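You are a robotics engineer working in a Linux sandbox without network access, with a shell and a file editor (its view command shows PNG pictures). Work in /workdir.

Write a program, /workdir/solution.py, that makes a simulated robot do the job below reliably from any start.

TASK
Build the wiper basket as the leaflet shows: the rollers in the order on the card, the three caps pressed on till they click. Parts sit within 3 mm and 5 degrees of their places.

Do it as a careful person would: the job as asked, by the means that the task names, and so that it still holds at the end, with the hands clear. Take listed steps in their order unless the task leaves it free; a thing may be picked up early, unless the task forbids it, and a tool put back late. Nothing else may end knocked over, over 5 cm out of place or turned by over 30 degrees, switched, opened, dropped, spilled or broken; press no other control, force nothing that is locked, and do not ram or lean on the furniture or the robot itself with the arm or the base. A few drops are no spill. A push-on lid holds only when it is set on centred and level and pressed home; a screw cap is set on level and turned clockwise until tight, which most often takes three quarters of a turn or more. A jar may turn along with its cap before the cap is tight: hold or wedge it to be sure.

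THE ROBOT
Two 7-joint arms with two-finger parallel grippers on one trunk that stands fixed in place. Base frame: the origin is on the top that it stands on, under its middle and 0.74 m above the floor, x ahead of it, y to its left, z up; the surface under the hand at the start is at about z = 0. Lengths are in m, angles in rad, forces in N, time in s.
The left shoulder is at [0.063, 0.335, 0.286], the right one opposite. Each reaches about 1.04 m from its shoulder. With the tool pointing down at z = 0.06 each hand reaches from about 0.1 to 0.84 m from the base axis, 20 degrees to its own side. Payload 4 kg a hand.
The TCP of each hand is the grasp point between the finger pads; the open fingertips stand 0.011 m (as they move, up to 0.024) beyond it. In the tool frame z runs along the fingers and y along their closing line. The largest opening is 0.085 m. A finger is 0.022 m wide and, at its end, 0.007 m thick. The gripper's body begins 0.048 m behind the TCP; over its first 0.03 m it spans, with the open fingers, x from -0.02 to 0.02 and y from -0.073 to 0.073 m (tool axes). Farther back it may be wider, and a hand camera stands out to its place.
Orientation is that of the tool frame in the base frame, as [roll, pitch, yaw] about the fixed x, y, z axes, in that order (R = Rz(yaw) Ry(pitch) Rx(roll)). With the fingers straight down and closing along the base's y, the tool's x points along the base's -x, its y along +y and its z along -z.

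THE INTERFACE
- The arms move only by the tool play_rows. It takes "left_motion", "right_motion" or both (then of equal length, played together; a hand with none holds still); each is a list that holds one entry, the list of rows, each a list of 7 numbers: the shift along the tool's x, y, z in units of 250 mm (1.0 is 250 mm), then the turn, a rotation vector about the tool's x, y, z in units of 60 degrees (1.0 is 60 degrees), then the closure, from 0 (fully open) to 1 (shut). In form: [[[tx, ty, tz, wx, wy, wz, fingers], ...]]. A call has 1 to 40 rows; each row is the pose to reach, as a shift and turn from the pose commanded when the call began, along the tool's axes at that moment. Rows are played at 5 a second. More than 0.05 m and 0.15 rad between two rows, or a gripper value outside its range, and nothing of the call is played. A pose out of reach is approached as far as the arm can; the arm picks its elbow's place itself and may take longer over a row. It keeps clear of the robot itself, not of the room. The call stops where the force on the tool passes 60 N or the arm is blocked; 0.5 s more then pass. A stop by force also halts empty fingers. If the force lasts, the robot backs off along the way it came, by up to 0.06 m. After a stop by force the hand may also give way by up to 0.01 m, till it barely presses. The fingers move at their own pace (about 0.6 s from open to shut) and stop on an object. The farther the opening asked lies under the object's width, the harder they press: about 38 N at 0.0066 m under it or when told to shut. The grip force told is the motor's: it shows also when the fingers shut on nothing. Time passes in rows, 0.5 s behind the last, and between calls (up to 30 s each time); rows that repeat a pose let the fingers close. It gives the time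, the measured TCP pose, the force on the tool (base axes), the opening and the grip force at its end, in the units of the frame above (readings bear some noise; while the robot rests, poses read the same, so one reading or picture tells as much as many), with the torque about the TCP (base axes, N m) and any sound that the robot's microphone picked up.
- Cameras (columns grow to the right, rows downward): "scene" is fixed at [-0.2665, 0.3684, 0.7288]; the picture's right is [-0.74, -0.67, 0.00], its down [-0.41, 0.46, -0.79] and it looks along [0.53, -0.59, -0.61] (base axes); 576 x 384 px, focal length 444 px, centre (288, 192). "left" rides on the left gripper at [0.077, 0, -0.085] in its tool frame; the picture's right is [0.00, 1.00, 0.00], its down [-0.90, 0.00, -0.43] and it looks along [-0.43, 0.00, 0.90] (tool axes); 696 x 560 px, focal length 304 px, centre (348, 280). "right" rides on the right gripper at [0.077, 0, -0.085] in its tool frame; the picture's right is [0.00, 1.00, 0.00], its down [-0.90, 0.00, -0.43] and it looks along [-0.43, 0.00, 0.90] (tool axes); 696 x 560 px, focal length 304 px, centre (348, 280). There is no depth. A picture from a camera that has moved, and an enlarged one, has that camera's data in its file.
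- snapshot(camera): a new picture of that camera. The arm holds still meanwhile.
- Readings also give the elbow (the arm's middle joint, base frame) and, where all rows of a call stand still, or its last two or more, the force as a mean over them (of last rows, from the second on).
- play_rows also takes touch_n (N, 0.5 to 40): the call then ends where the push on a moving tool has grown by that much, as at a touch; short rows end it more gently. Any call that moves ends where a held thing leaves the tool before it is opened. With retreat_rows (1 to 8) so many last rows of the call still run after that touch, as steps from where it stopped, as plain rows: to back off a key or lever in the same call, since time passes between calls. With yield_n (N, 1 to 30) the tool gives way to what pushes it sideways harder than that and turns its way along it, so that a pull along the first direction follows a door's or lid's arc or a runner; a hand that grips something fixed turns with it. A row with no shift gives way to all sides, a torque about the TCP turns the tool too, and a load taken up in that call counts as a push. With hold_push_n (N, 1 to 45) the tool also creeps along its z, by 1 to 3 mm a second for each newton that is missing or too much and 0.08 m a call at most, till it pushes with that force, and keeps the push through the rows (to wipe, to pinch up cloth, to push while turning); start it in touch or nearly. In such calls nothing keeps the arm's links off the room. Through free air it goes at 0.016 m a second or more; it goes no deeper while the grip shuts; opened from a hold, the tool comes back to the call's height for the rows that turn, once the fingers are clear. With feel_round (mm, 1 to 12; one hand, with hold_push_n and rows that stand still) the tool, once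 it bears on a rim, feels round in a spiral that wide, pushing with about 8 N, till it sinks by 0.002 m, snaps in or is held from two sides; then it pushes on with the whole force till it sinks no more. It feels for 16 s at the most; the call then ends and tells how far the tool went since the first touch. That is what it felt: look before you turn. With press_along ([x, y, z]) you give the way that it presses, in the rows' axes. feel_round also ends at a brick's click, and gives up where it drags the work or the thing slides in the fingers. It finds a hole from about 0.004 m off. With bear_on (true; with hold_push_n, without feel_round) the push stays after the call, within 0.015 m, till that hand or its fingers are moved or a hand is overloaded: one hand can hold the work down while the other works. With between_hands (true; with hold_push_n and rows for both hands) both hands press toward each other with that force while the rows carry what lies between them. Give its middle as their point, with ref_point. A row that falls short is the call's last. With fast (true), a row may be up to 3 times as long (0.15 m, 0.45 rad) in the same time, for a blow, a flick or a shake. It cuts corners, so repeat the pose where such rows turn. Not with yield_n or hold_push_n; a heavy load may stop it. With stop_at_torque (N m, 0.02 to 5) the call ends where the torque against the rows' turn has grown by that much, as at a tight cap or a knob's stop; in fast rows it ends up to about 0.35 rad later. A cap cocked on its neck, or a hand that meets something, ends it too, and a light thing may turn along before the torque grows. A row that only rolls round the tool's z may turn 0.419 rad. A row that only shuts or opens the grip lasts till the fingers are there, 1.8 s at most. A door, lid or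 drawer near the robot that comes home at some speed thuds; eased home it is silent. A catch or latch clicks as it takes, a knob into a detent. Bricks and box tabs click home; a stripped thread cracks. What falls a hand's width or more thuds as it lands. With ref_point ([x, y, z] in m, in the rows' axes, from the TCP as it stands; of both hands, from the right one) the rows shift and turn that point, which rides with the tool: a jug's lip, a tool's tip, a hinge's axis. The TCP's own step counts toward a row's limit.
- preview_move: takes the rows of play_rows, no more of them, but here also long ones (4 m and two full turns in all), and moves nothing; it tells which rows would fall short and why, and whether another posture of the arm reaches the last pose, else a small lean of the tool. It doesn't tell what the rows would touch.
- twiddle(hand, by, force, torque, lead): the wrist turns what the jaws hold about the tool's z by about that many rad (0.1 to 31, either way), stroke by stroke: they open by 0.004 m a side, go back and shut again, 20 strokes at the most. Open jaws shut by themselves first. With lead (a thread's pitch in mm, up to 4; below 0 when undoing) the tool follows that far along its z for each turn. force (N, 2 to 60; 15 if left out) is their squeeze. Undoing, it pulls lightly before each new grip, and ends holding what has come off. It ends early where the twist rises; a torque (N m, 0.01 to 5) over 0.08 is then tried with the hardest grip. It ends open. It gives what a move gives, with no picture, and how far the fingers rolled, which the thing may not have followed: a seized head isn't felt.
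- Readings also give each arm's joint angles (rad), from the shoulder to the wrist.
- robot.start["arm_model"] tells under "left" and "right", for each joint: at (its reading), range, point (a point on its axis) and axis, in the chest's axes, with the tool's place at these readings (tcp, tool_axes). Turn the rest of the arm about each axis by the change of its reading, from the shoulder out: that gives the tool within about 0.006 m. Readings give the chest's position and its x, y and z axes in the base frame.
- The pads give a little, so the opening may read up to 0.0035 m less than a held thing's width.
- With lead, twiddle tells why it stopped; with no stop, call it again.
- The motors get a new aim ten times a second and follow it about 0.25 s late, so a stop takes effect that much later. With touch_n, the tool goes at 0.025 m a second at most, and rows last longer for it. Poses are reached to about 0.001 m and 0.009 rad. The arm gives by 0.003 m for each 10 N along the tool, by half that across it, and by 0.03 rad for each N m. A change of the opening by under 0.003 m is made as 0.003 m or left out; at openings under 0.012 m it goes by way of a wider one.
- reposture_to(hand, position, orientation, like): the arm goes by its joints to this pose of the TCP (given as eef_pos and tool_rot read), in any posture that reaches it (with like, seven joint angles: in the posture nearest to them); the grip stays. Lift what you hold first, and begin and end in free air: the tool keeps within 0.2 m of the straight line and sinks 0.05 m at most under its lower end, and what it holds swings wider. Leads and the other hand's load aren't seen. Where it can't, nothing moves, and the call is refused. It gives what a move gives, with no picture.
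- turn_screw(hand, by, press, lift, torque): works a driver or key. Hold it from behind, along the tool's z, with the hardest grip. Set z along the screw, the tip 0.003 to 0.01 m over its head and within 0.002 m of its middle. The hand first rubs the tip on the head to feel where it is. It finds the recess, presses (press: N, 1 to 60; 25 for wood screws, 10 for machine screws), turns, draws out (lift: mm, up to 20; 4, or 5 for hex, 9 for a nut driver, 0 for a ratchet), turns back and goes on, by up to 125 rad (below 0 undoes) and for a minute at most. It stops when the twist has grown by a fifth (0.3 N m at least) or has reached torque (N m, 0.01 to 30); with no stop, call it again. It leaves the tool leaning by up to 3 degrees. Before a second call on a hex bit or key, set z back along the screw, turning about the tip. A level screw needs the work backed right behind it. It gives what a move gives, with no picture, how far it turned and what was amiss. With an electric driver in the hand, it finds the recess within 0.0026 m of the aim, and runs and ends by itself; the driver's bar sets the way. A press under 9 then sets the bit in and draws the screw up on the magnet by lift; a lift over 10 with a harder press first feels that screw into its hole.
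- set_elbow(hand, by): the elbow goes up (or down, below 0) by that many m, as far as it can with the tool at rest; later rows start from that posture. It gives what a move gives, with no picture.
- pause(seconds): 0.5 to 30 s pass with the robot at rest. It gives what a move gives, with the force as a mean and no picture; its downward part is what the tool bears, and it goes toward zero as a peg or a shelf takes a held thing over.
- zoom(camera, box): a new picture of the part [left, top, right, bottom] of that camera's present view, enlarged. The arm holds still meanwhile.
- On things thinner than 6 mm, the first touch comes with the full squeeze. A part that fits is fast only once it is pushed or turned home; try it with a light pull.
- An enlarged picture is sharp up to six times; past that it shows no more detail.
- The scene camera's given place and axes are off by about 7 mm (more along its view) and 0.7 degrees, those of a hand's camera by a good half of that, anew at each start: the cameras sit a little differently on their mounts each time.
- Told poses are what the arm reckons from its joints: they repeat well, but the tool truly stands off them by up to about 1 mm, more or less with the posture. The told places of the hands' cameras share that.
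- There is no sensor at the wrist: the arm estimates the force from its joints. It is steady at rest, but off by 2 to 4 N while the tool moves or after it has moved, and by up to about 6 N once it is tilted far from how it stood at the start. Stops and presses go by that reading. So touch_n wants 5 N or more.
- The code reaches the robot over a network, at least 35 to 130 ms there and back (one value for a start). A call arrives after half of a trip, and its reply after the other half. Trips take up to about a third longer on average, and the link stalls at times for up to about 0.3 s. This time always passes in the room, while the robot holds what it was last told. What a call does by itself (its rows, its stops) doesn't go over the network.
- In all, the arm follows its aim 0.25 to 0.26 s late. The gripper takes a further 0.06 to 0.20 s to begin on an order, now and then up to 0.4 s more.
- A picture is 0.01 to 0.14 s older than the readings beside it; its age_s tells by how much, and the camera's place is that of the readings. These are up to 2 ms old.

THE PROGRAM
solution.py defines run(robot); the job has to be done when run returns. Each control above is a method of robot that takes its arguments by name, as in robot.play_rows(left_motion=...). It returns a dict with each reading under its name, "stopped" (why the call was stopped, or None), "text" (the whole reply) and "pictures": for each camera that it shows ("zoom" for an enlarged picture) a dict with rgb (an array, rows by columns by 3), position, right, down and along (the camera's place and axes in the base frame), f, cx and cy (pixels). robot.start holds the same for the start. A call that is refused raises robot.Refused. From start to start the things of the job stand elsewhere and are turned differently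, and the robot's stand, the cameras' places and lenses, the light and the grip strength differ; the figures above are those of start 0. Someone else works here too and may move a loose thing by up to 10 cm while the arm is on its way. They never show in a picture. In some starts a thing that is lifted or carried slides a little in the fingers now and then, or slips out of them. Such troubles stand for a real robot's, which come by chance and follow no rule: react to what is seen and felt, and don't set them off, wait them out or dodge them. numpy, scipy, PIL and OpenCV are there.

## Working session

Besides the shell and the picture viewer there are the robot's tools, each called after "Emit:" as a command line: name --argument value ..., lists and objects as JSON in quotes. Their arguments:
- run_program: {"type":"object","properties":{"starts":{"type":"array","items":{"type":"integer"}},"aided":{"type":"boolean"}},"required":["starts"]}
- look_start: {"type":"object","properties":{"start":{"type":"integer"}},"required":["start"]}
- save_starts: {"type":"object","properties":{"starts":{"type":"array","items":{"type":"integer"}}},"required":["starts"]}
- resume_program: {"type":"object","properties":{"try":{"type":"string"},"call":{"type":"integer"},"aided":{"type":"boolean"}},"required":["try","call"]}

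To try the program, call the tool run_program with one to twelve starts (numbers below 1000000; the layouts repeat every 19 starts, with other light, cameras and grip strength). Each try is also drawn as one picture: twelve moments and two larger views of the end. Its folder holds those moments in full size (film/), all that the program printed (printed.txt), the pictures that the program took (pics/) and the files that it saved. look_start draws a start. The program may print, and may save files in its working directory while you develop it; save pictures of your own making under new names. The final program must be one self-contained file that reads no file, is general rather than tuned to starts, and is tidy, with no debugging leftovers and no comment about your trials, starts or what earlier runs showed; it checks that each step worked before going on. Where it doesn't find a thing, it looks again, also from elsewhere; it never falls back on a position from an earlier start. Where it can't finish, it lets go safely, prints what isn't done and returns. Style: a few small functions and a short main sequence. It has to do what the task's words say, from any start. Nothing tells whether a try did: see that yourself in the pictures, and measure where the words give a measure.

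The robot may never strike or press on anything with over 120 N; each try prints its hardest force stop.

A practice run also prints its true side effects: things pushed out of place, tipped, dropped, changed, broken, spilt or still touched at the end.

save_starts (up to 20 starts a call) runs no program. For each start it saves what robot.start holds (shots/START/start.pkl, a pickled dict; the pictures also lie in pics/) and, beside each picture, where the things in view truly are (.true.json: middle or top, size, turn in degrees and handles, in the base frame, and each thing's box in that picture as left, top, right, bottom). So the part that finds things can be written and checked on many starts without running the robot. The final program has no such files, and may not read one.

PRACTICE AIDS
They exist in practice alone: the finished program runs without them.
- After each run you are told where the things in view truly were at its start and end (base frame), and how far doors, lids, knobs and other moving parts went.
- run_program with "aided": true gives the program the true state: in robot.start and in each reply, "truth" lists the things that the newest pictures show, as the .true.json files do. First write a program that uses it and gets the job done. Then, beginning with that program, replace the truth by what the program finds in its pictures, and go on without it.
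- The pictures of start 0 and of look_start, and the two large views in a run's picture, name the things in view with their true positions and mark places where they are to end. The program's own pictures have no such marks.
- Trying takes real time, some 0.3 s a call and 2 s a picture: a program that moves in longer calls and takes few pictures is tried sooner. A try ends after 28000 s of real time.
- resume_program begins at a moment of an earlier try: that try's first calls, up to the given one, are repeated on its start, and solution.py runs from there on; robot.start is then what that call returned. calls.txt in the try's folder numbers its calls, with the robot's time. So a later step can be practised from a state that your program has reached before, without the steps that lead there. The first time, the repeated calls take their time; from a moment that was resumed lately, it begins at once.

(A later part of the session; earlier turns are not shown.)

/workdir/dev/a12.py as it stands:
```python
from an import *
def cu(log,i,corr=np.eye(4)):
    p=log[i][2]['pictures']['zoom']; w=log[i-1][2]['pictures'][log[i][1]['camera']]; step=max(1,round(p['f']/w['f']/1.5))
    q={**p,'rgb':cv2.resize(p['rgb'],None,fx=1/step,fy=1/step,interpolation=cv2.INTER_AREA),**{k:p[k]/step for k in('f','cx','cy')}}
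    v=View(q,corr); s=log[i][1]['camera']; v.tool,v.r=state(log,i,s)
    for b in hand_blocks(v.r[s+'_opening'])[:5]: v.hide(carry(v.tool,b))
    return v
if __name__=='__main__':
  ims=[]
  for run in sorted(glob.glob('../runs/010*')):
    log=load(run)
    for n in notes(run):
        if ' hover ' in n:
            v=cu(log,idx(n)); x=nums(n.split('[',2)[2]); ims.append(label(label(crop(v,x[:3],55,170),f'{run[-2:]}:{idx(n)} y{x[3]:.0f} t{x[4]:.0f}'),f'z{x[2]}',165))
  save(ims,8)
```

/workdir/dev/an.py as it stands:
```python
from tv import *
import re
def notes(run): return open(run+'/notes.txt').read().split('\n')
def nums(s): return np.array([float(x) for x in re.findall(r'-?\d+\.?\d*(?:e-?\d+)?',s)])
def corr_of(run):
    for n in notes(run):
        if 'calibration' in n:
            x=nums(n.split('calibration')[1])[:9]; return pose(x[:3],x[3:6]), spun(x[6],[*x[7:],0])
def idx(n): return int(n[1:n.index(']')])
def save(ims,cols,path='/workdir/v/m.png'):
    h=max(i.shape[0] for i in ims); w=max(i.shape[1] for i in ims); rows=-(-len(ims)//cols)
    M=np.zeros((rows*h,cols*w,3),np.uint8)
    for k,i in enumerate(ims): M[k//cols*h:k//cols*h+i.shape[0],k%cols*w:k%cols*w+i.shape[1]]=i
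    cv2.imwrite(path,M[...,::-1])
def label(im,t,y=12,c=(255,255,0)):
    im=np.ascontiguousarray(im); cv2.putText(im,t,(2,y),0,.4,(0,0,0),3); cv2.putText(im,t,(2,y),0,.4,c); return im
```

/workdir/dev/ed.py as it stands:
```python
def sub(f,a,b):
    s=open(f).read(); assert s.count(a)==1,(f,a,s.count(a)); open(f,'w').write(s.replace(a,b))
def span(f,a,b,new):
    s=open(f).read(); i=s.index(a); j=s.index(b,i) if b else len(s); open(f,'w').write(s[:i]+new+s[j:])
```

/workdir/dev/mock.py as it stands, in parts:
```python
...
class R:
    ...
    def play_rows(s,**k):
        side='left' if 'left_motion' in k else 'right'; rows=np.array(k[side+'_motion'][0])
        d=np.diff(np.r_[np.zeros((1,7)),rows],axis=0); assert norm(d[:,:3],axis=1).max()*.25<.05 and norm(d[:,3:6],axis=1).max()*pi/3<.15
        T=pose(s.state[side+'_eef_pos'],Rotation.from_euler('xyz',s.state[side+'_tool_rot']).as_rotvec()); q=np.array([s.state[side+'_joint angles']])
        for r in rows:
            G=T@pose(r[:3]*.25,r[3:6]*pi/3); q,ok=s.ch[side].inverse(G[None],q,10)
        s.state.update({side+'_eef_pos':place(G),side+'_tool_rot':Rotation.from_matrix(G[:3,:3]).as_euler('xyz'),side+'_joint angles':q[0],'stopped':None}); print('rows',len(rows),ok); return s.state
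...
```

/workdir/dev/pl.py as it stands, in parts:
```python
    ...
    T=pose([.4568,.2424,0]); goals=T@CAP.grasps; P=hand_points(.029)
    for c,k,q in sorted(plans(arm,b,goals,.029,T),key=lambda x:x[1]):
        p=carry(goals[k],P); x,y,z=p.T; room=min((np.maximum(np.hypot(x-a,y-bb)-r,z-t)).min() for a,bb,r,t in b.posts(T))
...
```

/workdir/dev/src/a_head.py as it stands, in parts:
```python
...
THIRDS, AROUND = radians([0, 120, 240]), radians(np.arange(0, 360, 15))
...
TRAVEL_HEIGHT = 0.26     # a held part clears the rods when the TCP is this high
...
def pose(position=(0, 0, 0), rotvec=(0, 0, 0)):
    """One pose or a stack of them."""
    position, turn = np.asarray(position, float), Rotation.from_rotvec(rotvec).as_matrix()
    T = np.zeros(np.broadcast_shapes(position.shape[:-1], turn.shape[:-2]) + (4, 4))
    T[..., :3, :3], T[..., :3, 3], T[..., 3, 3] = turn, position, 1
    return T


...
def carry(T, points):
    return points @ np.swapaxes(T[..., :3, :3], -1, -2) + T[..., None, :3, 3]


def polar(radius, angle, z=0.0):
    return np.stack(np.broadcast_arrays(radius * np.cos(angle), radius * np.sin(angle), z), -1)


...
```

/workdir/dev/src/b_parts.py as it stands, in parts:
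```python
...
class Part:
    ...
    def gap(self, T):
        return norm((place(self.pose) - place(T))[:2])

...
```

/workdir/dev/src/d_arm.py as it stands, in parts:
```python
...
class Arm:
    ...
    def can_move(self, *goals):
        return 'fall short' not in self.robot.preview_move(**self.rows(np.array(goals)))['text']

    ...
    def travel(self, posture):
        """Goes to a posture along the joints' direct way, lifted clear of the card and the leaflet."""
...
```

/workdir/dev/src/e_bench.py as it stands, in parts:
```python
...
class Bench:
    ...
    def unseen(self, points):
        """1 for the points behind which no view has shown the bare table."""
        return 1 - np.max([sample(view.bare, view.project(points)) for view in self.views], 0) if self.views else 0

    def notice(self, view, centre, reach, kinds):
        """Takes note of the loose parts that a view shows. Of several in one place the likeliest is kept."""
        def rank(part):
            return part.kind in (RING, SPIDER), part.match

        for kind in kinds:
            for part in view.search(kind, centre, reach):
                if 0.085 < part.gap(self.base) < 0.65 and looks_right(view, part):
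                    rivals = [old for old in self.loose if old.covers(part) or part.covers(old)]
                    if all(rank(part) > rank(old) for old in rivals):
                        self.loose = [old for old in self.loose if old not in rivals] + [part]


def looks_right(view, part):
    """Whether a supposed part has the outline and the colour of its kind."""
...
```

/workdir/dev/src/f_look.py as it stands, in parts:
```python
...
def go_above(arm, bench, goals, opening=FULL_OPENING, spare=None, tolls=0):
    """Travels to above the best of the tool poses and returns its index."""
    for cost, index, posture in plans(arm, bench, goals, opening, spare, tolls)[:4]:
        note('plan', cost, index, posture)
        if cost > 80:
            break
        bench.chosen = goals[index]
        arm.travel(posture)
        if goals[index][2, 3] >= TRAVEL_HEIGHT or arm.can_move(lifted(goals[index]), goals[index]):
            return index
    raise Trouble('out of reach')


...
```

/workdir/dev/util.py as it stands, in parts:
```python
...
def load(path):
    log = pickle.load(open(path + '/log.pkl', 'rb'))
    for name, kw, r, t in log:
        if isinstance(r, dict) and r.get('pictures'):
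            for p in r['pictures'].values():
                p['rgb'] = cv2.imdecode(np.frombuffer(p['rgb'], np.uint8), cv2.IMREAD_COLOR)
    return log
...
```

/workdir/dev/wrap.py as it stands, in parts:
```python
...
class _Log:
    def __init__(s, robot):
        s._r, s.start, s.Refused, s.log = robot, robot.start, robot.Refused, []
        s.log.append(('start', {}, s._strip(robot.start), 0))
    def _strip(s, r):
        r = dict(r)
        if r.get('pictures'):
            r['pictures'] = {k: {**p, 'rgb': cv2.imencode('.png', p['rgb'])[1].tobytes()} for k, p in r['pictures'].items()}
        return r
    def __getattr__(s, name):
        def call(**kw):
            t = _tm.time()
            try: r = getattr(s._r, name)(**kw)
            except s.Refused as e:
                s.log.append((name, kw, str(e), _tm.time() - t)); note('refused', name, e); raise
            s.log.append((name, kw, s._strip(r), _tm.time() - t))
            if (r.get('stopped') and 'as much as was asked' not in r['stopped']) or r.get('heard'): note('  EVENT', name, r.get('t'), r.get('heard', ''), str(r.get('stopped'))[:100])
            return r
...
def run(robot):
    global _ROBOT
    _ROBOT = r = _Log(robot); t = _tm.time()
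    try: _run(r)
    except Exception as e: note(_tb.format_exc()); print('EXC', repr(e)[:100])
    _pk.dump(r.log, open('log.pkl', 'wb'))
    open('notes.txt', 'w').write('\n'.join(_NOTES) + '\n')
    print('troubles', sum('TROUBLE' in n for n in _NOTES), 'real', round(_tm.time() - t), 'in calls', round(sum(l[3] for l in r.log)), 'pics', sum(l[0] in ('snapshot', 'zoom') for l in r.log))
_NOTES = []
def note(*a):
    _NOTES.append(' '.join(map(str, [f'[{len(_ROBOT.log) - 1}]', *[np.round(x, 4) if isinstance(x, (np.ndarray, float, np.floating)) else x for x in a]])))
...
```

```bash
cd /workdir/dev; python3 - <<'E'
from ed import *
f='src/f_look.py'
sub(f,"""        note('plan', cost, index, posture)
        if cost > 80:
            break
        bench.chosen = goals[index]
        arm.travel(posture)
        if goals[index][2, 3] >= TRAVEL_HEIGHT or arm.can_move(""","""        note('plan', cost, index, posture)
        aloft = goals[index][2, 3] > TRAVEL_HEIGHT - 0.001
        if cost > (20 if aloft else 80):
            break
        bench.chosen = goals[index]
        arm.travel(posture)
        if aloft or arm.can_move(""")
f='src/e_bench.py'
sub(f,"if 0.085 < part.gap(self.base) < 0.65 and looks_right(view, part):","if self.has_room_for(part) and looks_right(view, part):")
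sub(f,"    def notice(",'''    def has_room_for(self, part):
        """Whether a supposed part is on the table, and not on the base or a mere drawing on the leaflet."""
        around = carry(part.pose, polar(0.03, AROUND))
        return 0.085 < part.gap(self.base) < 0.65 and (part.pose[0, 3] < self.sheets or self.unseen(around).mean() < 0.7)

    def notice(''')
f='wrap.py'
sub(f,"""            t = _tm.time()
            try: r = getattr(s._r, name)(**kw)
""","""            t = _tm.time()
            try: r = s._drop(kw) if name == 'play_rows' and s.inject else getattr(s._r, name)(**kw)
""")
sub(f,"""        s.log.append(('start',""","""        s.inject, s.fuse, s.had = 'truth' in robot.start, None, False
        s.rng = np.random.default_rng(int(robot.start['pictures']['left']['rgb'].sum())); s.left = 5
        s.log.append(('start',""")
sub(f,"    def _strip(","""    def _drop(s, kw):
        key = next(k for k in kw if k.endswith('_motion')); rows = np.array(kw[key][0]); side = key[:-7]
        if s.fuse is not None and (len(kw) > 1 or rows[0, 6] < 1): s.fuse = None
        if s.fuse is not None:
            if s.fuse < len(rows):
                rows = np.r_[rows[:s.fuse + 1], rows[[s.fuse] * 3]]; rows[max(0, s.fuse - 1):, 6] = 0.3; s.fuse = None
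                s._r.play_rows(**{key: [rows.tolist()]}); s._r.pause(seconds=1)
                r = s._r.play_rows(**{key: [[[0] * 6 + [1]]]}); note('INJECTED', r[side + '_eef_pos']); return r
            s.fuse -= len(rows)
        r = s._r.play_rows(**kw); has = rows[-1, 6] == 1 and r[side + '_opening'] > 0.01
        if has and not s.had and s.left and s.rng.random() < (0.45 if r[side + '_opening'] < 0.022 else 0.22):
            s.fuse = int(s.rng.integers(2, 14)); s.left -= 1
        s.had = has
        return r
    def _strip(""")
sub(f,"print('troubles',","print('done', any('DONE' in n for n in _NOTES), 'injected', sum('INJECTED' in n for n in _NOTES), 'set down', sum('set down' in n for n in _NOTES), 'troubles',")
E
./build.sh; python3 pl.py 2>&1 | tail -3; sed -i 's/plans(arm,b,goals,.029,T)/plans(arm,b,goals,.029,T,CAP.tolls)/' pl.py; python3 pl.py | sort -k5 -n | head -5; cat mock.py | head -30
```

```text
1035 ../solution.py
    for c,k,q in sorted(plans(arm,b,goals,.029,T),key=lambda x:x[1]):
                        ~~~~~^^^^^^^^^^^^^^^^^^^^
TypeError: plans() missing 1 required positional argument: 'tolls'
[0.361 0.23  0.   ] -0.1432394487827058 0.502
37 yaw 195 cost 15.7 haz 8.1 awk 1.0 room 4 depth 28 n 6
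36 yaw 180 cost 16.7 haz 8.0 awk 2.1 room 4 depth 24 n 12
7 yaw 105 cost 43.6 haz 43.0 awk 0.3 room -3 depth -0 n 0
8 yaw 120 cost 44.0 haz 42.8 awk 0.8 room -4 depth -0 n 0
# kinematic stand-in: replays no pictures, only checks that travel/plan code runs
from tv import *
def note(*a): print(*a)
class R:
    Refused=RuntimeError
    def __init__(s,L):
        s.start=pickle.load(open(f'../shots/{L}/start.pkl','rb')); s.state=dict(s.start); s.ch={k:Chain(s.start,k) for k in('left','right')}
    def play_rows(s,**k):
        side='left' if 'left_motion' in k else 'right'; rows=np.array(k[side+'_motion'][0])
        d=np.diff(np.r_[np.zeros((1,7)),rows],axis=0); assert norm(d[:,:3],axis=1).max()*.25<.05 and norm(d[:,3:6],axis=1).max()*pi/3<.15
        T=pose(s.state[side+'_eef_pos'],Rotation.from_euler('xyz',s.state[side+'_tool_rot']).as_rotvec()); q=np.array([s.state[side+'_joint angles']])
        for r in rows:
            G=T@pose(r[:3]*.25,r[3:6]*pi/3); q,ok=s.ch[side].inverse(G[None],q,10)
        s.state.update({side+'_eef_pos':place(G),side+'_tool_rot':Rotation.from_matrix(G[:3,:3]).as_euler('xyz'),side+'_joint angles':q[0],'stopped':None}); print('rows',len(rows),ok); return s.state
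    def preview_move(s,**k): return {'text':''}
    def reposture_to(s,**k): print('reposture'); s.state[k['hand']+'_joint angles']=k['like']; return s.state
r=R(0); arms=[Arm(r,s) for s in ('left','right')]; b=Bench()
import tv; tv.note=note
b.base=find_base(arms,b); arms[0].park(); a=arms[1]
for g in ([.23,-.29,.004],[.22,.06,.004]):
    G=pose(g)@WHITE.grasps; i=go_above(a,b,G,.035); a.move(lifted(G[i]),G[i]); a.push(10,feel_round=3)
```

Emit:
run_program --starts '[76,77,78,79,80,81,82,83,84,85,86,87]' --aided true

```text
start 76: the program ran to its end; ended at 913 s after 358 calls; force stops 0; side effects: none; picture: runs/011_start76/film.png
truly, at the start (base frame, m): short black roller middle [0.177, -0.286, 0.014], turned -90.0 degrees; long white roller middle [0.236, 0.189, 0.024], turned -121.0 degrees; long white roller middle [0.203, 0.143, 0.024], turned -121.0 degrees; short black roller middle [0.173, -0.342, 0.014], turned -90.0 degrees; long white roller middle [0.177, 0.091, 0.024], turned -121.0 degrees; short black roller middle [0.177, -0.401, 0.014], turned -90.0 degrees; long white roller middle [0.281, 0.16, 0.024], turned -121.0 degrees; short black roller middle [0.231, -0.287, 0.014], turned -90.0 degrees; short black roller middle [0.235, -0.346, 0.014], turned -90.0 degrees; long white roller middle [0.254, 0.108, 0.024], turned -121.0 degrees; long white roller middle [0.223, 0.062, 0.024], turned -121.0 degrees; short black roller middle [0.232, -0.401, 0.014], turned -90.0 degrees; middle ring middle [0.41, 0.065, 0.015], turned -90.0 degrees; drive spider middle [0.406, -0.201, 0.014], turned 1.0 degrees; blue retaining cap middle [0.186, -0.21, 0.009], turned -67.0 degrees; blue retaining cap middle [0.401,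 -0.501, 0.009], turned 0.0 degrees
truly, at the end (base frame, m): long white roller middle [0.355, -0.121, 0.106], turned -151.0 degrees; long white roller middle [0.288, -0.082, 0.106], turned 15.0 degrees; short black roller middle [0.288, -0.159, 0.096], turned -75.0 degrees; long white roller middle [0.287, -0.081, 0.06], turned 30.0 degrees; short black roller middle [0.287, -0.081, 0.136], turned -15.0 degrees; long white roller middle [0.247, 0.088, 0.015], turned -16.0 degrees; short black roller middle [0.288, -0.081, 0.03], turned -23.0 degrees; short black roller middle [0.288, -0.159, 0.07], turned -150.0 degrees; long white roller middle [0.287, -0.159, 0.04], turned -136.0 degrees; short black roller middle [0.314, -0.211, 0.011], turned 176.0 degrees; middle ring middle [0.31, -0.12, 0.083], turned 150.0 degrees; drive spider middle [0.406, -0.201, 0.014], turned 1.0 degrees; blue retaining cap middle [0.186, -0.21, 0.009], turned -67.0 degrees; blue retaining cap middle [0.401, -0.501, 0.009], turned 0.0 degrees; blue retaining cap middle [0.279, -0.491, 0.009], turned -104.0 degrees; steel drip cup middle [0.2, -0.635, 0.031], turned -90.0 degrees
Not done: no further black roller is to be seen. Only the first 11 of the 17 parts are on the base.
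done False injected 2 set down 0 troubles 2 real 3910 in calls 2863 pics 100

start 77: the simulator could not run this start; take another

start 78: the program ran to its end; ended at 1349 s after 486 calls; force stops 4, the hardest at 67 N; side effects: none; picture: runs/011_start78/film.png
truly, at the start (base frame, m): short black roller middle [0.17, 0.239, 0.014], turned -95.0 degrees; long white roller middle [0.18, 0.651, 0.024], turned -83.0 degrees; long white roller middle [0.183, 0.595, 0.024], turned -83.0 degrees; short black roller middle [0.161, 0.183, 0.014], turned -95.0 degrees; long white roller middle [0.194, 0.537, 0.024], turned -83.0 degrees; short black roller middle [0.16, 0.124, 0.014], turned -95.0 degrees; long white roller middle [0.234, 0.657, 0.024], turned -83.0 degrees; short black roller middle [0.224, 0.232, 0.014], turned -95.0 degrees; short black roller middle [0.222, 0.174, 0.014], turned -95.0 degrees; long white roller middle [0.244, 0.599, 0.024], turned -83.0 degrees; long white roller middle [0.248, 0.543, 0.024], turned -83.0 degrees; short black roller middle [0.214, 0.118, 0.014], turned -95.0 degrees; middle ring middle [0.372, 0.585, 0.015], turned -81.0 degrees; drive spider middle [0.39, 0.152, 0.014], turned -77.0 degrees; blue retaining cap middle [0.335, 0.037, 0.009], turned 24.0 degrees; blue retaining cap middle [0.284, -0.025, 0.009], turned -110.0 degrees
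truly, at the end (base frame, m): short black roller middle [0.288, 0.419, 0.03], turned -63.0 degrees; long white roller middle [0.18, 0.651, 0.024], turned -83.0 degrees; short black roller middle [0.287, 0.341, 0.07], turned -50.0 degrees; long white roller middle [0.287, 0.341, 0.04], turned 112.0 degrees; short black roller middle [0.287, 0.341, 0.096], turned -64.0 degrees; long white roller middle [0.355, 0.38, 0.106], turned -112.0 degrees; short black roller middle [0.204, 0.248, 0.015], turned 130.0 degrees; long white roller middle [0.288, 0.419, 0.06], turned -8.0 degrees; long white roller middle [0.355, 0.38, 0.04], turned -98.0 degrees; short black roller middle [0.598, 0.348, 0.014], turned -23.0 degrees; middle ring middle [0.31, 0.38, 0.083], turned 150.0 degrees; drive spider middle [0.39, 0.152, 0.014], turned -77.0 degrees; blue retaining cap middle [0.335, 0.037, 0.009], turned 24.0 degrees; blue retaining cap middle [0.284, -0.025, 0.009], turned -110.0 degrees; blue retaining cap middle [0.158, 0.032, 0.009], turned 39.0 degrees; roller tray middle [0.214, 0.597, 0.006], turned -83.0 degrees
Not done: the next black roller could not be put in place. Only the first 10 of the 17 parts are on the base.
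done False injected 4 set down 0 troubles 19 real 4668 in calls 3738 pics 150

start 79: the simulator could not run this start; take another

start 80: the simulator could not run this start; take another

start 81: the program ran to its end; ended at 932 s after 426 calls; force stops 0; side effects: none; picture: runs/011_start81/film.png
truly, at the start (base frame, m): short black roller middle [0.168, 0.078, 0.014], turned -85.0 degrees; long white roller middle [0.277, 0.56, 0.024], turned -98.0 degrees; long white roller middle [0.265, 0.505, 0.024], turned -98.0 degrees; short black roller middle [0.168, 0.022, 0.014], turned -85.0 degrees; long white roller middle [0.261, 0.446, 0.024], turned -98.0 degrees; short black roller middle [0.177, -0.037, 0.014], turned -85.0 degrees; long white roller middle [0.33, 0.551, 0.024], turned -98.0 degrees; short black roller middle [0.222, 0.081, 0.014], turned -85.0 degrees; short black roller middle [0.23, 0.023, 0.014], turned -85.0 degrees; long white roller middle [0.326, 0.493, 0.024], turned -98.0 degrees; long white roller middle [0.315, 0.438, 0.024], turned -98.0 degrees; short black roller middle [0.232, -0.033, 0.014], turned -85.0 degrees; middle ring middle [0.45, 0.446, 0.015], turned -86.0 degrees; drive spider middle [0.385, -0.006, 0.014], turned -75.0 degrees; blue retaining cap middle [0.431, -0.108, 0.009], turned 89.0 degrees; blue retaining cap middle [0.468, -0.078, 0.009], turned -94.0 degrees
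truly, at the end (base frame, m): long white roller middle [0.337, 0.191, 0.126], turned -128.0 degrees; long white roller middle [0.337, 0.269, 0.106], turned -112.0 degrees; short black roller middle [0.338, 0.191, 0.07], turned -131.0 degrees; long white roller middle [0.338, 0.191, 0.04], turned -128.0 degrees; short black roller middle [0.338, 0.269, 0.136], turned 21.0 degrees; long white roller middle [0.406, 0.23, 0.106], turned -99.0 degrees; short black roller middle [0.405, 0.23, 0.136], turned 147.0 degrees; short black roller middle [0.337, 0.269, 0.03], turned -36.0 degrees; long white roller middle [0.337, 0.268, 0.06], turned -36.0 degrees; short black roller middle [0.338, 0.191, 0.096], turned -176.0 degrees; middle ring middle [0.36, 0.23, 0.083], turned 150.0 degrees; drive spider middle [0.372, 0.23, 0.16], turned -90.0 degrees; blue retaining cap middle [0.405, 0.23, 0.162], turned 150.0 degrees; blue retaining cap middle [0.337, 0.269, 0.162], turned -20.0 degrees; blue retaining cap middle [0.337, 0.191, 0.162], turned 53.0 degrees
done True injected 2 set down 0 troubles 3 real 3858 in calls 3377 pics 80

start 82: the program ran to its end; ended at 1258 s after 514 calls; force stops 0; side effects: none; picture: runs/011_start82/film.png
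truly, at the start (base frame, m): short black roller middle [0.117, 0.151, 0.014], turned -50.0 degrees; long white roller middle [0.235, 0.5, 0.024], turned -93.0 degrees; long white roller middle [0.229, 0.444, 0.024], turned -93.0 degrees; short black roller middle [0.149, 0.105, 0.014], turned -50.0 degrees; long white roller middle [0.23, 0.385, 0.024], turned -93.0 degrees; short black roller middle [0.19, 0.063, 0.014], turned -50.0 degrees; long white roller middle [0.289, 0.496, 0.024], turned -93.0 degrees; short black roller middle [0.159, 0.185, 0.014], turned -50.0 degrees; short black roller middle [0.199, 0.142, 0.014], turned -50.0 degrees; long white roller middle [0.29, 0.437, 0.024], turned -93.0 degrees; long white roller middle [0.284, 0.382, 0.024], turned -93.0 degrees; short black roller middle [0.233, 0.097, 0.014], turned -50.0 degrees; middle ring middle [0.417, 0.43, 0.015], turned -104.0 degrees; drive spider middle [0.369, -0.006, 0.014], turned -77.0 degrees; blue retaining cap middle [0.455, 0.244, 0.009], turned -109.0 degrees; blue retaining cap middle [0.275, -0.191, 0.009], turned -143.0 degrees
truly, at the end (base frame, m): long white roller middle [0.338, 0.268, 0.106], turned -107.0 degrees; long white roller middle [0.337, 0.269, 0.06], turned -108.0 degrees; short black roller middle [0.338, 0.269, 0.136], turned -80.0 degrees; long white roller middle [0.337, 0.191, 0.126], turned -158.0 degrees; short black roller middle [0.337, 0.269, 0.03], turned 8.0 degrees; middle ring middle [0.361, 0.23, 0.083], turned 150.0 degrees; drive spider middle [0.372, 0.23, 0.16], turned -90.0 degrees; blue retaining cap middle [0.337, 0.269, 0.162], turned -19.0 degrees; blue retaining cap middle [0.337, 0.191, 0.162], turned -128.0 degrees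; blue retaining cap middle [0.405, 0.23, 0.162], turned 62.0 degrees
done True injected 3 set down 2 troubles 5 real 4671 in calls 4141 pics 107

start 83: the program ran to its end; ended at 3541 s after 1032 calls; force stops 0; side effects: none; picture: runs/011_start83/film.png
truly, at the start (base frame, m): short black roller middle [0.231, -0.287, 0.014], turned -90.0 degrees; long white roller middle [0.226, 0.17, 0.024], turned -119.0 degrees; long white roller middle [0.196, 0.123, 0.024], turned -119.0 degrees; short black roller middle [0.227, -0.343, 0.014], turned -90.0 degrees; long white roller middle [0.171, 0.07, 0.024], turned -119.0 degrees; short black roller middle [0.231, -0.402, 0.014], turned -90.0 degrees; long white roller middle [0.273, 0.143, 0.024], turned -119.0 degrees; short black roller middle [0.285, -0.288, 0.014], turned -90.0 degrees; short black roller middle [0.289, -0.347, 0.014], turned -90.0 degrees; long white roller middle [0.248, 0.09, 0.024], turned -119.0 degrees; long white roller middle [0.218, 0.043, 0.024], turned -119.0 degrees; short black roller middle [0.285, -0.403, 0.014], turned -90.0 degrees; middle ring middle [0.405, 0.097, 0.015], turned -92.0 degrees; drive spider middle [0.399, -0.273, 0.014], turned -83.0 degrees; blue retaining cap middle [0.192, -0.13, 0.009], turned -120.0 degrees; blue retaining cap middle [0.323, -0.569, 0.009], turned -44.0 degrees
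truly, at the end (base frame, m): short black roller middle [0.288, -0.081, 0.136], turned -77.0 degrees; long white roller middle [0.272, -0.027, 0.012], turned 93.0 degrees; long white roller middle [0.354, -0.12, 0.106], turned -127.0 degrees; short black roller middle [0.288, -0.159, 0.07], turned -93.0 degrees; long white roller middle [0.287, -0.08, 0.06], turned 33.0 degrees; short black roller middle [0.355, -0.12, 0.136], turned -31.0 degrees; long white roller middle [0.288, -0.081, 0.106], turned 0.0 degrees; short black roller middle [0.287, -0.081, 0.03], turned -31.0 degrees; short black roller middle [0.356, -0.12, 0.07], turned -40.0 degrees; long white roller middle [0.288, -0.159, 0.04], turned -133.0 degrees; long white roller middle [0.356, -0.12, 0.04], turned -177.0 degrees; short black roller middle [0.288, -0.159, 0.096], turned -94.0 degrees; middle ring middle [0.31, -0.119, 0.083], turned 150.0 degrees; drive spider middle [0.399, -0.273, 0.014], turned -83.0 degrees; blue retaining cap middle [0.192, -0.13, 0.009], turned -120.0 degrees; blue retaining cap middle [0.323, -0.569, 0.009], turned -44.0 degrees
Not done: the next white roller could not be put in place. Only the first 12 of the 17 parts are on the base.
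done False injected 5 set down 0 troubles 21 real 9820 in calls 7888 pics 441

start 84: the program did not end by itself; ended at 466 s after 134 calls; force stops 0; side effects: none; picture: runs/011_start84/film.png
truly, at the start (base frame, m): short black roller middle [0.236, 0.28, 0.014], turned -92.0 degrees; long white roller middle [0.143, 0.75, 0.024], turned -69.0 degrees; long white roller middle [0.159, 0.696, 0.024], turned -69.0 degrees; short black roller middle [0.23, 0.224, 0.014], turned -92.0 degrees; long white roller middle [0.184, 0.643, 0.024], turned -69.0 degrees; short black roller middle [0.232, 0.165, 0.014], turned -92.0 degrees; long white roller middle [0.194, 0.768, 0.024], turned -69.0 degrees; short black roller middle [0.29, 0.277, 0.014], turned -92.0 degrees; short black roller middle [0.291, 0.218, 0.014], turned -92.0 degrees; long white roller middle [0.218, 0.715, 0.024], turned -69.0 degrees; long white roller middle [0.236, 0.662, 0.024], turned -69.0 degrees; short black roller middle [0.287, 0.162, 0.014], turned -92.0 degrees; middle ring middle [0.393, 0.701, 0.015], turned -96.0 degrees; drive spider middle [0.409, 0.313, 0.014], turned -87.0 degrees; blue retaining cap middle [0.385, 0.078, 0.009], turned -139.0 degrees; blue retaining cap middle [0.072, 0.174, 0.009], turned 139.0 degrees
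truly, at the end (base frame, m): short black roller middle [0.236, 0.28, 0.014], turned -92.0 degrees; short black roller middle [0.23, 0.224, 0.014], turned -92.0 degrees; short black roller middle [0.232, 0.165, 0.014], turned -92.0 degrees; short black roller middle [0.29, 0.277, 0.014], turned -92.0 degrees; short black roller middle [0.291, 0.218, 0.014], turned -92.0 degrees; long white roller middle [0.236, 0.662, 0.024], turned -69.0 degrees; short black roller middle [0.287, 0.162, 0.014], turned -92.0 degrees; middle ring middle [0.393, 0.701, 0.015], turned -96.0 degrees; drive spider middle [0.409, 0.313, 0.014], turned -87.0 degrees; blue retaining cap middle [0.385, 0.078, 0.009], turned -139.0 degrees; blue retaining cap middle [0.072, 0.174, 0.009], turned 139.0 degrees; roller tray middle [0.261, 0.221, 0.006], turned -92.0 degrees; square post middle [0.32, -0.035, 0.062], turned -90.0 degrees; roller order card middle [0.582, 0.259, 0.133], turned -89.0 degrees; purple drop counter middle [0.26, -0.035, 0.028], turned -90.0 degrees; steel drip cup middle [0.2, -0.035, 0.031], turned -90.0 degrees

start 85: the program ran to its end; ended at 1645 s after 691 calls; force stops 0; side effects: none; picture: runs/011_start85/film.png
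truly, at the start (base frame, m): short black roller middle [0.25, -0.19, 0.014], turned -116.0 degrees; long white roller middle [0.198, 0.135, 0.024], turned -111.0 degrees; long white roller middle [0.173, 0.084, 0.024], turned -111.0 degrees; short black roller middle [0.222, -0.239, 0.014], turned -116.0 degrees; long white roller middle [0.156, 0.028, 0.024], turned -111.0 degrees; short black roller middle [0.2, -0.293, 0.014], turned -116.0 degrees; long white roller middle [0.248, 0.114, 0.024], turned -111.0 degrees; short black roller middle [0.298, -0.215, 0.014], turned -116.0 degrees; short black roller middle [0.276, -0.269, 0.014], turned -116.0 degrees; long white roller middle [0.23, 0.058, 0.024], turned -111.0 degrees; long white roller middle [0.206, 0.007, 0.024], turned -111.0 degrees; short black roller middle [0.249, -0.318, 0.014], turned -116.0 degrees; middle ring middle [0.429, 0.133, 0.015], turned -54.0 degrees; drive spider middle [0.424, -0.246, 0.014], turned 78.0 degrees; blue retaining cap middle [0.314, -0.486, 0.009], turned -140.0 degrees; blue retaining cap middle [0.427, -0.437, 0.009], turned 140.0 degrees
truly, at the end (base frame, m): short black roller middle [0.405, -0.07, 0.07], turned -145.0 degrees; long white roller middle [0.337, -0.109, 0.126], turned -142.0 degrees; long white roller middle [0.405, -0.07, 0.106], turned 159.0 degrees; short black roller middle [0.338, -0.109, 0.096], turned -152.0 degrees; long white roller middle [0.338, -0.031, 0.106], turned 33.0 degrees; short black roller middle [0.337, -0.031, 0.136], turned -148.0 degrees; long white roller middle [0.337, -0.031, 0.06], turned 8.0 degrees; short black roller middle [0.337, -0.031, 0.03], turned -12.0 degrees; short black roller middle [0.337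, -0.108, 0.07], turned 156.0 degrees; long white roller middle [0.338, -0.109, 0.04], turned -142.0 degrees; long white roller middle [0.406, -0.07, 0.04], turned -130.0 degrees; short black roller middle [0.405, -0.07, 0.136], turned 60.0 degrees; middle ring middle [0.36, -0.07, 0.083], turned -90.0 degrees; drive spider middle [0.372, -0.07, 0.16], turned -90.0 degrees; blue retaining cap middle [0.233, -0.475, 0.009], turned 108.0 degrees; blue retaining cap middle [0.337, -0.031, 0.162], turned 154.0 degrees
Not done: the next cap could not be put in place. Only the first 15 of the 17 parts are on the base.
done False injected 5 set down 9 troubles 15 real 5594 in calls 4854 pics 151

start 86: the program ran to its end; ended at 1227 s after 540 calls; force stops 0; side effects: none; picture: runs/011_start86/film.png
truly, at the start (base frame, m): short black roller middle [0.219, 0.268, 0.014], turned -92.0 degrees; long white roller middle [0.133, 0.756, 0.024], turned -66.0 degrees; long white roller middle [0.152, 0.703, 0.024], turned -66.0 degrees; short black roller middle [0.213, 0.212, 0.014], turned -92.0 degrees; long white roller middle [0.179, 0.651, 0.024], turned -66.0 degrees; short black roller middle [0.215, 0.153, 0.014], turned -92.0 degrees; long white roller middle [0.183, 0.777, 0.024], turned -66.0 degrees; short black roller middle [0.273, 0.265, 0.014], turned -92.0 degrees; short black roller middle [0.275, 0.206, 0.014], turned -92.0 degrees; long white roller middle [0.21, 0.725, 0.024], turned -66.0 degrees; long white roller middle [0.229, 0.673, 0.024], turned -66.0 degrees; short black roller middle [0.27, 0.15, 0.014], turned -92.0 degrees; middle ring middle [0.389, 0.646, 0.015], turned -99.0 degrees; drive spider middle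 [0.127, 0.45, 0.014], turned 83.0 degrees; blue retaining cap middle [0.454, 0.094, 0.009], turned 81.0 degrees; blue retaining cap middle [0.347, 0.334, 0.009], turned 24.0 degrees
truly, at the end (base frame, m): long white roller middle [0.288, 0.441, 0.126], turned -143.0 degrees; long white roller middle [0.287, 0.519, 0.106], turned -81.0 degrees; short black roller middle [0.288, 0.442, 0.096], turned -45.0 degrees; long white roller middle [0.288, 0.441, 0.04], turned -81.0 degrees; short black roller middle [0.356, 0.48, 0.136], turned -60.0 degrees; long white roller middle [0.355, 0.48, 0.106], turned 174.0 degrees; short black roller middle [0.287, 0.519, 0.03], turned -45.0 degrees; long white roller middle [0.287, 0.519, 0.06], turned 23.0 degrees; long white roller middle [0.355, 0.48, 0.04], turned -96.0 degrees; short black roller middle [0.287, 0.519, 0.136], turned -17.0 degrees; middle ring middle [0.31, 0.48, 0.083], turned -90.0 degrees; drive spider middle [0.305, 0.49, 0.16], turned 30.0 degrees; blue retaining cap middle [0.454, 0.094, 0.009], turned 81.0 degrees; blue retaining cap middle [0.093, 0.264, 0.009], turned -120.0 degrees; blue retaining cap middle [0.056, 0.258, 0.009], turned -49.0 degrees; roller tray middle [0.181, 0.714, 0.006], turned -66.0 degrees
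Not done: the next cap could not be put in place. Only the first 14 of the 17 parts are on the base.
done False injected 4 set down 0 troubles 17 real 4464 in calls 3587 pics 127

start 87: the program ran to its end; ended at 1717 s after 583 calls; force stops 0; side effects: none; picture: runs/011_start87/film.png
truly, at the start (base frame, m): short black roller middle [0.239, 0.308, 0.014], turned -92.0 degrees; long white roller middle [0.188, 0.739, 0.024], turned -76.0 degrees; long white roller middle [0.197, 0.683, 0.024], turned -76.0 degrees; short black roller middle [0.232, 0.252, 0.014], turned -92.0 degrees; long white roller middle [0.215, 0.627, 0.024], turned -76.0 degrees; short black roller middle [0.234, 0.193, 0.014], turned -92.0 degrees; long white roller middle [0.24, 0.75, 0.024], turned -76.0 degrees; short black roller middle [0.293, 0.304, 0.014], turned -92.0 degrees; short black roller middle [0.294, 0.245, 0.014], turned -92.0 degrees; long white roller middle [0.258, 0.694, 0.024], turned -76.0 degrees; long white roller middle [0.268, 0.639, 0.024], turned -76.0 degrees; short black roller middle [0.288, 0.19, 0.014], turned -92.0 degrees; middle ring middle [0.402, 0.66, 0.015], turned -95.0 degrees; drive spider middle [0.407, 0.284, 0.014], turned -81.0 degrees; blue retaining cap middle [0.069, 0.409, 0.009], turned -34.0 degrees; blue retaining cap middle [0.436, 0.447, 0.009], turned 38.0 degrees
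truly, at the end (base frame, m): short black roller middle [0.288, 0.519, 0.03], turned -64.0 degrees; long white roller middle [0.355, 0.48, 0.106], turned -150.0 degrees; long white roller middle [0.288, 0.519, 0.06], turned -100.0 degrees; short black roller middle [0.288, 0.441, 0.07], turned -6.0 degrees; long white roller middle [0.288, 0.441, 0.04], turned 102.0 degrees; short black roller middle [0.288, 0.52, 0.136], turned -33.0 degrees; long white roller middle [0.288, 0.518, 0.106], turned 58.0 degrees; short black roller middle [0.442, 0.461, 0.011], turned -68.0 degrees; short black roller middle [0.355, 0.48, 0.07], turned -47.0 degrees; long white roller middle [0.252, 0.62, 0.015], turned 175.0 degrees; long white roller middle [0.356, 0.48, 0.04], turned -106.0 degrees; short black roller middle [0.288, 0.441, 0.096], turned -62.0 degrees; middle ring middle [0.31, 0.48, 0.083], turned -90.0 degrees; drive spider middle [0.407, 0.284, 0.014], turned -81.0 degrees; blue retaining cap middle [0.069, 0.409, 0.009], turned -34.0 degrees; blue retaining cap middle [0.445, 0.439, 0.009], turned 43.0 degrees
Not done: the next black roller could not be put in place. Only the first 11 of the 17 parts are on the base.
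done False injected 5 set down 0 troubles 19 real 5766 in calls 4735 pics 212
```

```bash
cd /workdir/runs; ls 011_start84 011_start77 2>&1 | head -20; cat 011_start84/printed.txt | tail -5; tail -3 011_start84/calls.txt | cut -c1-200; for s in 76 78; do echo == $s; grep -E "INJ|TROUB|set down|Traceb|Error|EVENT" 011_start$s/notes.txt | cut -c1-130 | head -24; done; grep " loose " 011_start76/notes.txt | tail -26 | cut -c1-150 | awk '{$1="";print}' | uniq -c
```

```text
011_start77:
pics
printed.txt
solution.py

011_start84:
calls.txt
film
film.png
pics
printed.txt
solution.py
132 462.1 s reposture_to
133 462.2 s snapshot
134 465.7 s zoom
== 76
[177] INJECTED [0.2724, 0.1297, 0.2999]
[178] TROUBLE the part slipped from the fingers
[250] INJECTED [0.3381, -0.235, 0.2991]
[251] TROUBLE the part slipped from the fingers
== 78
[47] INJECTED [0.3001, 0.3702, 0.2805]
[48] TROUBLE the part slipped from the fingers
[60] INJECTED [0.1939, 0.2274, 0.1332]
[61] TROUBLE the part slipped from the fingers
[75] TROUBLE the fingers missed the black roller
[260] INJECTED [0.2326, 0.1327, 0.2732]
[261] TROUBLE the part slipped from the fingers
[275] INJECTED [0.4844, 0.2867, 0.2902]
[276] TROUBLE the part slipped from the fingers
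[305]   EVENT play_rows 599.8  stopped in row 5 (left hand): the force on the tool passed its limit at 60 N (the readings are from
[305] TROUBLE stopped in row 5 (left hand): the force on the tool passed its limit at 60 N (the readings are from 
[317]   EVENT play_rows 675.1  stopped in row 2 (left hand): the force on the tool passed its limit at 67 N (the readings are from
[317] TROUBLE stopped in row 2 (left hand): the force on the tool passed its limit at 67 N (the readings are from 
[330]   EVENT play_rows 715.6  stopped in row 2 (left hand): the force on the tool passed its limit at 60 N (the readings are from
[330] TROUBLE stopped in row 2 (left hand): the force on the tool passed its limit at 60 N (the readings are from 
[335] TROUBLE out of reach
[338] TROUBLE out of reach
[352] TROUBLE out of reach
[397] TROUBLE out of reach
[400] TROUBLE out of reach
[403] TROUBLE out of reach
[457]   EVENT play_rows 1275.5  stopped in row 2 (left hand): the force on the tool passed its limit at 60 N (the readings are fro
[457] TROUBLE stopped in row 2 (left hand): the force on the tool passed its limit at 60 N (the readings are from 
[462] TROUBLE out of reach
      1  loose br(178,-403)0.67 s(404,-212)0.81 c(400,-502)0.77 c(277,-493)0.73 fw(248,89)0.39 c(186,-212)0.72
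      2  loose s(404,-212)0.81 c(400,-502)0.77 c(277,-493)0.73 fw(248,89)0.39 wr(387,-157)0.38 c(186,-210)0.75
      1  loose fw(248,89)0.39 wr(387,-157)0.38 c(186,-210)0.75 s(404,-212)0.81 c(400,-501)0.77 c(278,-493)0.74
     12  loose fw(248,89)0.39 wr(387,-157)0.38 c(186,-210)0.75 c(400,-501)0.77 c(278,-493)0.74 s(404,-213)0.82
     10  loose fw(248,89)0.39 wr(387,-157)0.38 c(186,-210)0.75 c(400,-501)0.77 c(278,-493)0.74 s(405,-213)0.83
```

```bash
cd /workdir/runs; show(){ awk -v a=$2 -v b=$3 '{i=substr($1,2)+0} i>=a && i<=b && $2!="drift"' 011_start$1/notes.txt | sed -E 's/(plan [0-9.]+ [0-9]+).*/\1/; s/ +/ /g' | cut -c1-${4:-150}; }; echo 85; show 85 500 600; echo 86; show 86 380 430
```

```text
85
[500] loose fc(247,-464)0.62
[500] plan 12.1069 1
[505] confirm fallen cap False [ 0.247 -0.4645 0. ] -2.0763 0.6246
[507] confirm fallen cap True [ 0.2468 -0.4645 0. ] -2.0865 0.5942
[510] gripped 0.018 [1.7 2.6 3.1]
[510] plan 1.3299 1
[516] set down [ 0.2473 -0.4663 0.026 ] [-0. 0.0002 0.0013] [1.1 2.8 3.3]
[518] plan 0.3599 22
[522] loose uc(233,-475)0.77
[522] plan 2.5398 12
[526] confirm upended cap False [ 0.233 -0.4752 0. ] 0.0 0.7329
[528] confirm upended cap True [ 0.2329 -0.476 0. ] 0.0 0.6532
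[531] gripped 0.0176 [0.8 1.7 3. ]
[531] plan 1.6362 45
[537] set down [ 0.2 -0.479 0.026] [0.0003 0.0001 0.0003] [1.4 0.4 3.5]
[539] plan 0.3865 18
[542] loose c(201,-462)0.61
[542] plan 2.1866 11
[546] confirm cap False [ 0.202 -0.4617 0. ] 0.0 0.4724
[546] TROUBLE the cap is not where it was
[546] plan 0.2189 12
[550] loose c(200,-462)0.58
[550] plan 2.5227 13
[553] confirm cap False [ 0.2012 -0.4619 0. ] 0.0 0.4581
[553] TROUBLE the cap is not where it was
[553] plan 0.258 13
[556] loose c(200,-462)0.56
[556] plan 3.882 7
[561] confirm cap False [ 0.2017 -0.4618 0. ] 0.0 0.5301
[561] TROUBLE the cap is not where it was
[561] plan 0.2208 6
[564] loose fc(200,-461)0.60
[564] plan 13.6681 1
[567] confirm fallen cap False [ 0.2 -0.4615 0. ] -1.5665 0.5965
[569] confirm fallen cap True [ 0.2001 -0.4613 0. ] -1.5596 0.5368
[572] gripped 0.0172 [1.7 2. 3.3]
[572] plan 1.3799 25
[579] set down [ 0.2473 -0.4663 0.026 ] [-0.0001 -0.0002 0.001 ] [0.3 2.2 2.4]
[581] plan 0.3577 22
[585] loose uc(233,-476)0.76
[585] plan 2.5337 12
[590] confirm upended cap False [ 0.2331 -0.4753 0. ] 0.0 0.7405
[592] confirm upended cap True [ 0.2328 -0.4756 0. ] 0.0 0.655
[595] gripped 0.0172 [0.1 2.4 2.7]
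[595] plan 1.63 8
86
[383] confirm cap False [0.0931 0.2638 0. ] 0.0 0.5662
[385] confirm cap True [0.0941 0.2633 0. ] 0.0 0.2859
[385] TROUBLE the cap is not where it was
[386] plan 1.3757 19
[391] loose c(454,94)0.74 c(56,257)0.74 c(94,264)0.62
[391] plan 18.704 8
[396] confirm cap False [0.0936 0.2635 0. ] 0.0 0.5667
[398] confirm cap True [0.0944 0.2637 0. ] 0.0 0.2848
[398] TROUBLE the cap is not where it was
[399] plan 1.3751 19
[404] loose c(454,94)0.74 c(56,257)0.74 c(93,264)0.62
[404] plan 22.8281 8
[409] confirm cap False [0.0937 0.2641 0. ] 0.0 0.5738
[411] confirm cap True [0.0944 0.2641 0. ] 0.0 0.2793
[411] TROUBLE the cap is not where it was
[412] plan 1.3784 19
[417] loose c(454,94)0.74 c(56,257)0.74 c(93,263)0.62
[417] plan 27.0737 8
[422] confirm cap False [0.0932 0.2635 0. ] 0.0 0.5687
[424] confirm cap True [0.0942 0.2636 0. ] 0.0 0.3137
[424] TROUBLE the cap is not where it was
[425] plan 1.3861 19
[430] loose c(454,94)0.74 c(56,257)0.74 c(93,263)0.63
[430] plan 30.9083 8
```

```bash
cd /workdir/runs; cat > /workdir/dev/show.sh <<'E'
#!/bin/bash
awk -v a=$2 -v b=$3 '{i=substr($1,2)+0} i>=a && i<=b && $2!="drift"' /workdir/runs/$1/notes.txt | sed -E 's/(plan [0-9]+)[0-9.]* ([0-9]+).*/\1 \2/; s/ +/ /g' | cut -c1-${4:-150}
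E
chmod +x /workdir/dev/show.sh; S=/workdir/dev/show.sh; $S 011_start86 335 383 | grep -v -E "aim|lowered|gripped"; echo 87; $S 011_start87 250 600 | grep -E "INJ|TROUB|confirm fallen" | head -12;  $S 011_start87 560 600 | head -12; echo 83; $S 011_start83 300 1100 | grep -E "INJ|TROUB|confirm fallen" | head -12; $S 011_start83 990 1100 | tail -8
cd /workdir/dev; sed -i 's/p=log\[i\]\[2\]\[.pictures.\]\[.zoom.\]; .*/p=log[i][2]["pictures"]["zoom"]; w=log[0][2]["pictures"][log[i][1]["camera"]]; step=max(1,p["f"]\/w["f"]\/1.5)/' a12.py; python3 - <<'E'
from a12 import *
ims=[]
for run,ids in (('011_start86',(383,385)),):
    log=load('../runs/'+run); corr,_=corr_of('../runs/'+run)
    for i in ids: ims.append(label(cv2.resize(cu(log,i,corr).rgb.astype(np.uint8),(400,322)),f'{run} {i}'))
for r in ('011_start87','011_start84'):
    f=sorted(glob.glob(f'../runs/{r}/pics/*.png')); ims+= [label(cv2.resize(cv2.imread(x)[...,::-1],(400,322)),r+x[-16:]) for x in f[-2:]]
save(ims,3)
E
```

```text
[341] plan 1 14
[344] confirm cap False [0.3482 0.335 0. ] 0.0 0.7638
[346] confirm cap True [0.3487 0.3349 0. ] 0.0 0.6081
[349] INJECTED [0.3549, 0.3387, 0.2597]
[350] TROUBLE the part slipped from the fingers
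[350] plan 0 15
[354] loose c(58,257)0.71 c(454,94)0.74 c(93,265)0.56
[354] plan 7 8
[357] confirm cap False [0.0929 0.2637 0. ] 0.0 0.5588
[359] confirm cap True [0.0947 0.2637 0. ] 0.0 0.2903
[359] TROUBLE the cap is not where it was
[360] plan 1 19
[365] loose c(454,94)0.74 c(56,257)0.74 c(93,263)0.63
[365] plan 11 8
[370] confirm cap False [0.0934 0.2635 0. ] 0.0 0.5679
[372] confirm cap True [0.0941 0.2635 0. ] 0.0 0.3034
[372] TROUBLE the cap is not where it was
[373] plan 1 19
[378] loose c(454,94)0.74 c(56,257)0.74 c(93,263)0.64
[378] plan 15 8
[383] confirm cap False [0.0931 0.2638 0. ] 0.0 0.5662
87
[314] TROUBLE out of reach
[375] TROUBLE out of reach
[378] TROUBLE out of reach
[381] TROUBLE out of reach
[384] TROUBLE out of reach
[387] TROUBLE out of reach
[419] TROUBLE out of reach
[472] TROUBLE out of reach
[475] TROUBLE out of reach
[478] TROUBLE out of reach
[481] TROUBLE out of reach
[512] TROUBLE out of reach
[562] loose c(66,251)0.70 fw(253,616)0.37 c(68,410)0.75 c(446,440)0.77 s(395,283)0.86
[562] plan 0 3
[565] loose c(66,251)0.70 fw(253,616)0.37 c(68,410)0.75 c(446,440)0.77 s(395,283)0.86 fb(445,462)0.45
[565] TROUBLE out of reach
[565] plan 0 4
[568] loose c(66,251)0.70 fw(253,616)0.37 c(68,410)0.75 c(446,440)0.77 s(395,283)0.86 fb(445,463)0.35
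[568] TROUBLE out of reach
[568] plan 0 5
[571] loose c(66,251)0.70 fw(253,616)0.37 c(68,410)0.75 c(446,440)0.77 s(395,283)0.86
83
[305] INJECTED [0.3325, -0.3291, 0.2999]
[306] TROUBLE the part slipped from the fingers
[372] INJECTED [0.2956, -0.0999, 0.2764]
[373] TROUBLE the part slipped from the fingers
[432] TROUBLE the white roller is not where it was
[438] TROUBLE the white roller is not where it was
[449] confirm fallen white roller False [ 0.3968 -0.7352 0.004 ] 3.1253 0.291
[449] TROUBLE the fallen white roller is not where it was
[499] TROUBLE the white roller is not where it was
[518] TROUBLE the white roller is not where it was
[593] TROUBLE the white roller is not where it was
[667] TROUBLE the white roller is not where it was
[1009] loose c(193,-131)0.75 c(217,-519)0.75 c(323,-569)0.77 c(243,-51)0.55 br(272,-764)0.62 s(387,-275)0.83
[1009] plan 0 4
[1012] loose c(193,-131)0.75 c(217,-519)0.75 c(323,-569)0.77 c(243,-51)0.55 br(272,-764)0.62 s(387,-275)0.83 fw(404,147)0.30
[1012] plan 16 0
[1016] confirm fallen white roller False [0.4038 0.147 0.004 ] -0.0458 0.2906
[1016] TROUBLE the fallen white roller is not where it was
[1016] plan 0 23
[1019] loose c(193,-131)0.75 c(217,-519)0.75 c(323,-569)0.77 c(243,-51)0.55 br(272,-764)0.62 s(387,-275)0.83
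```

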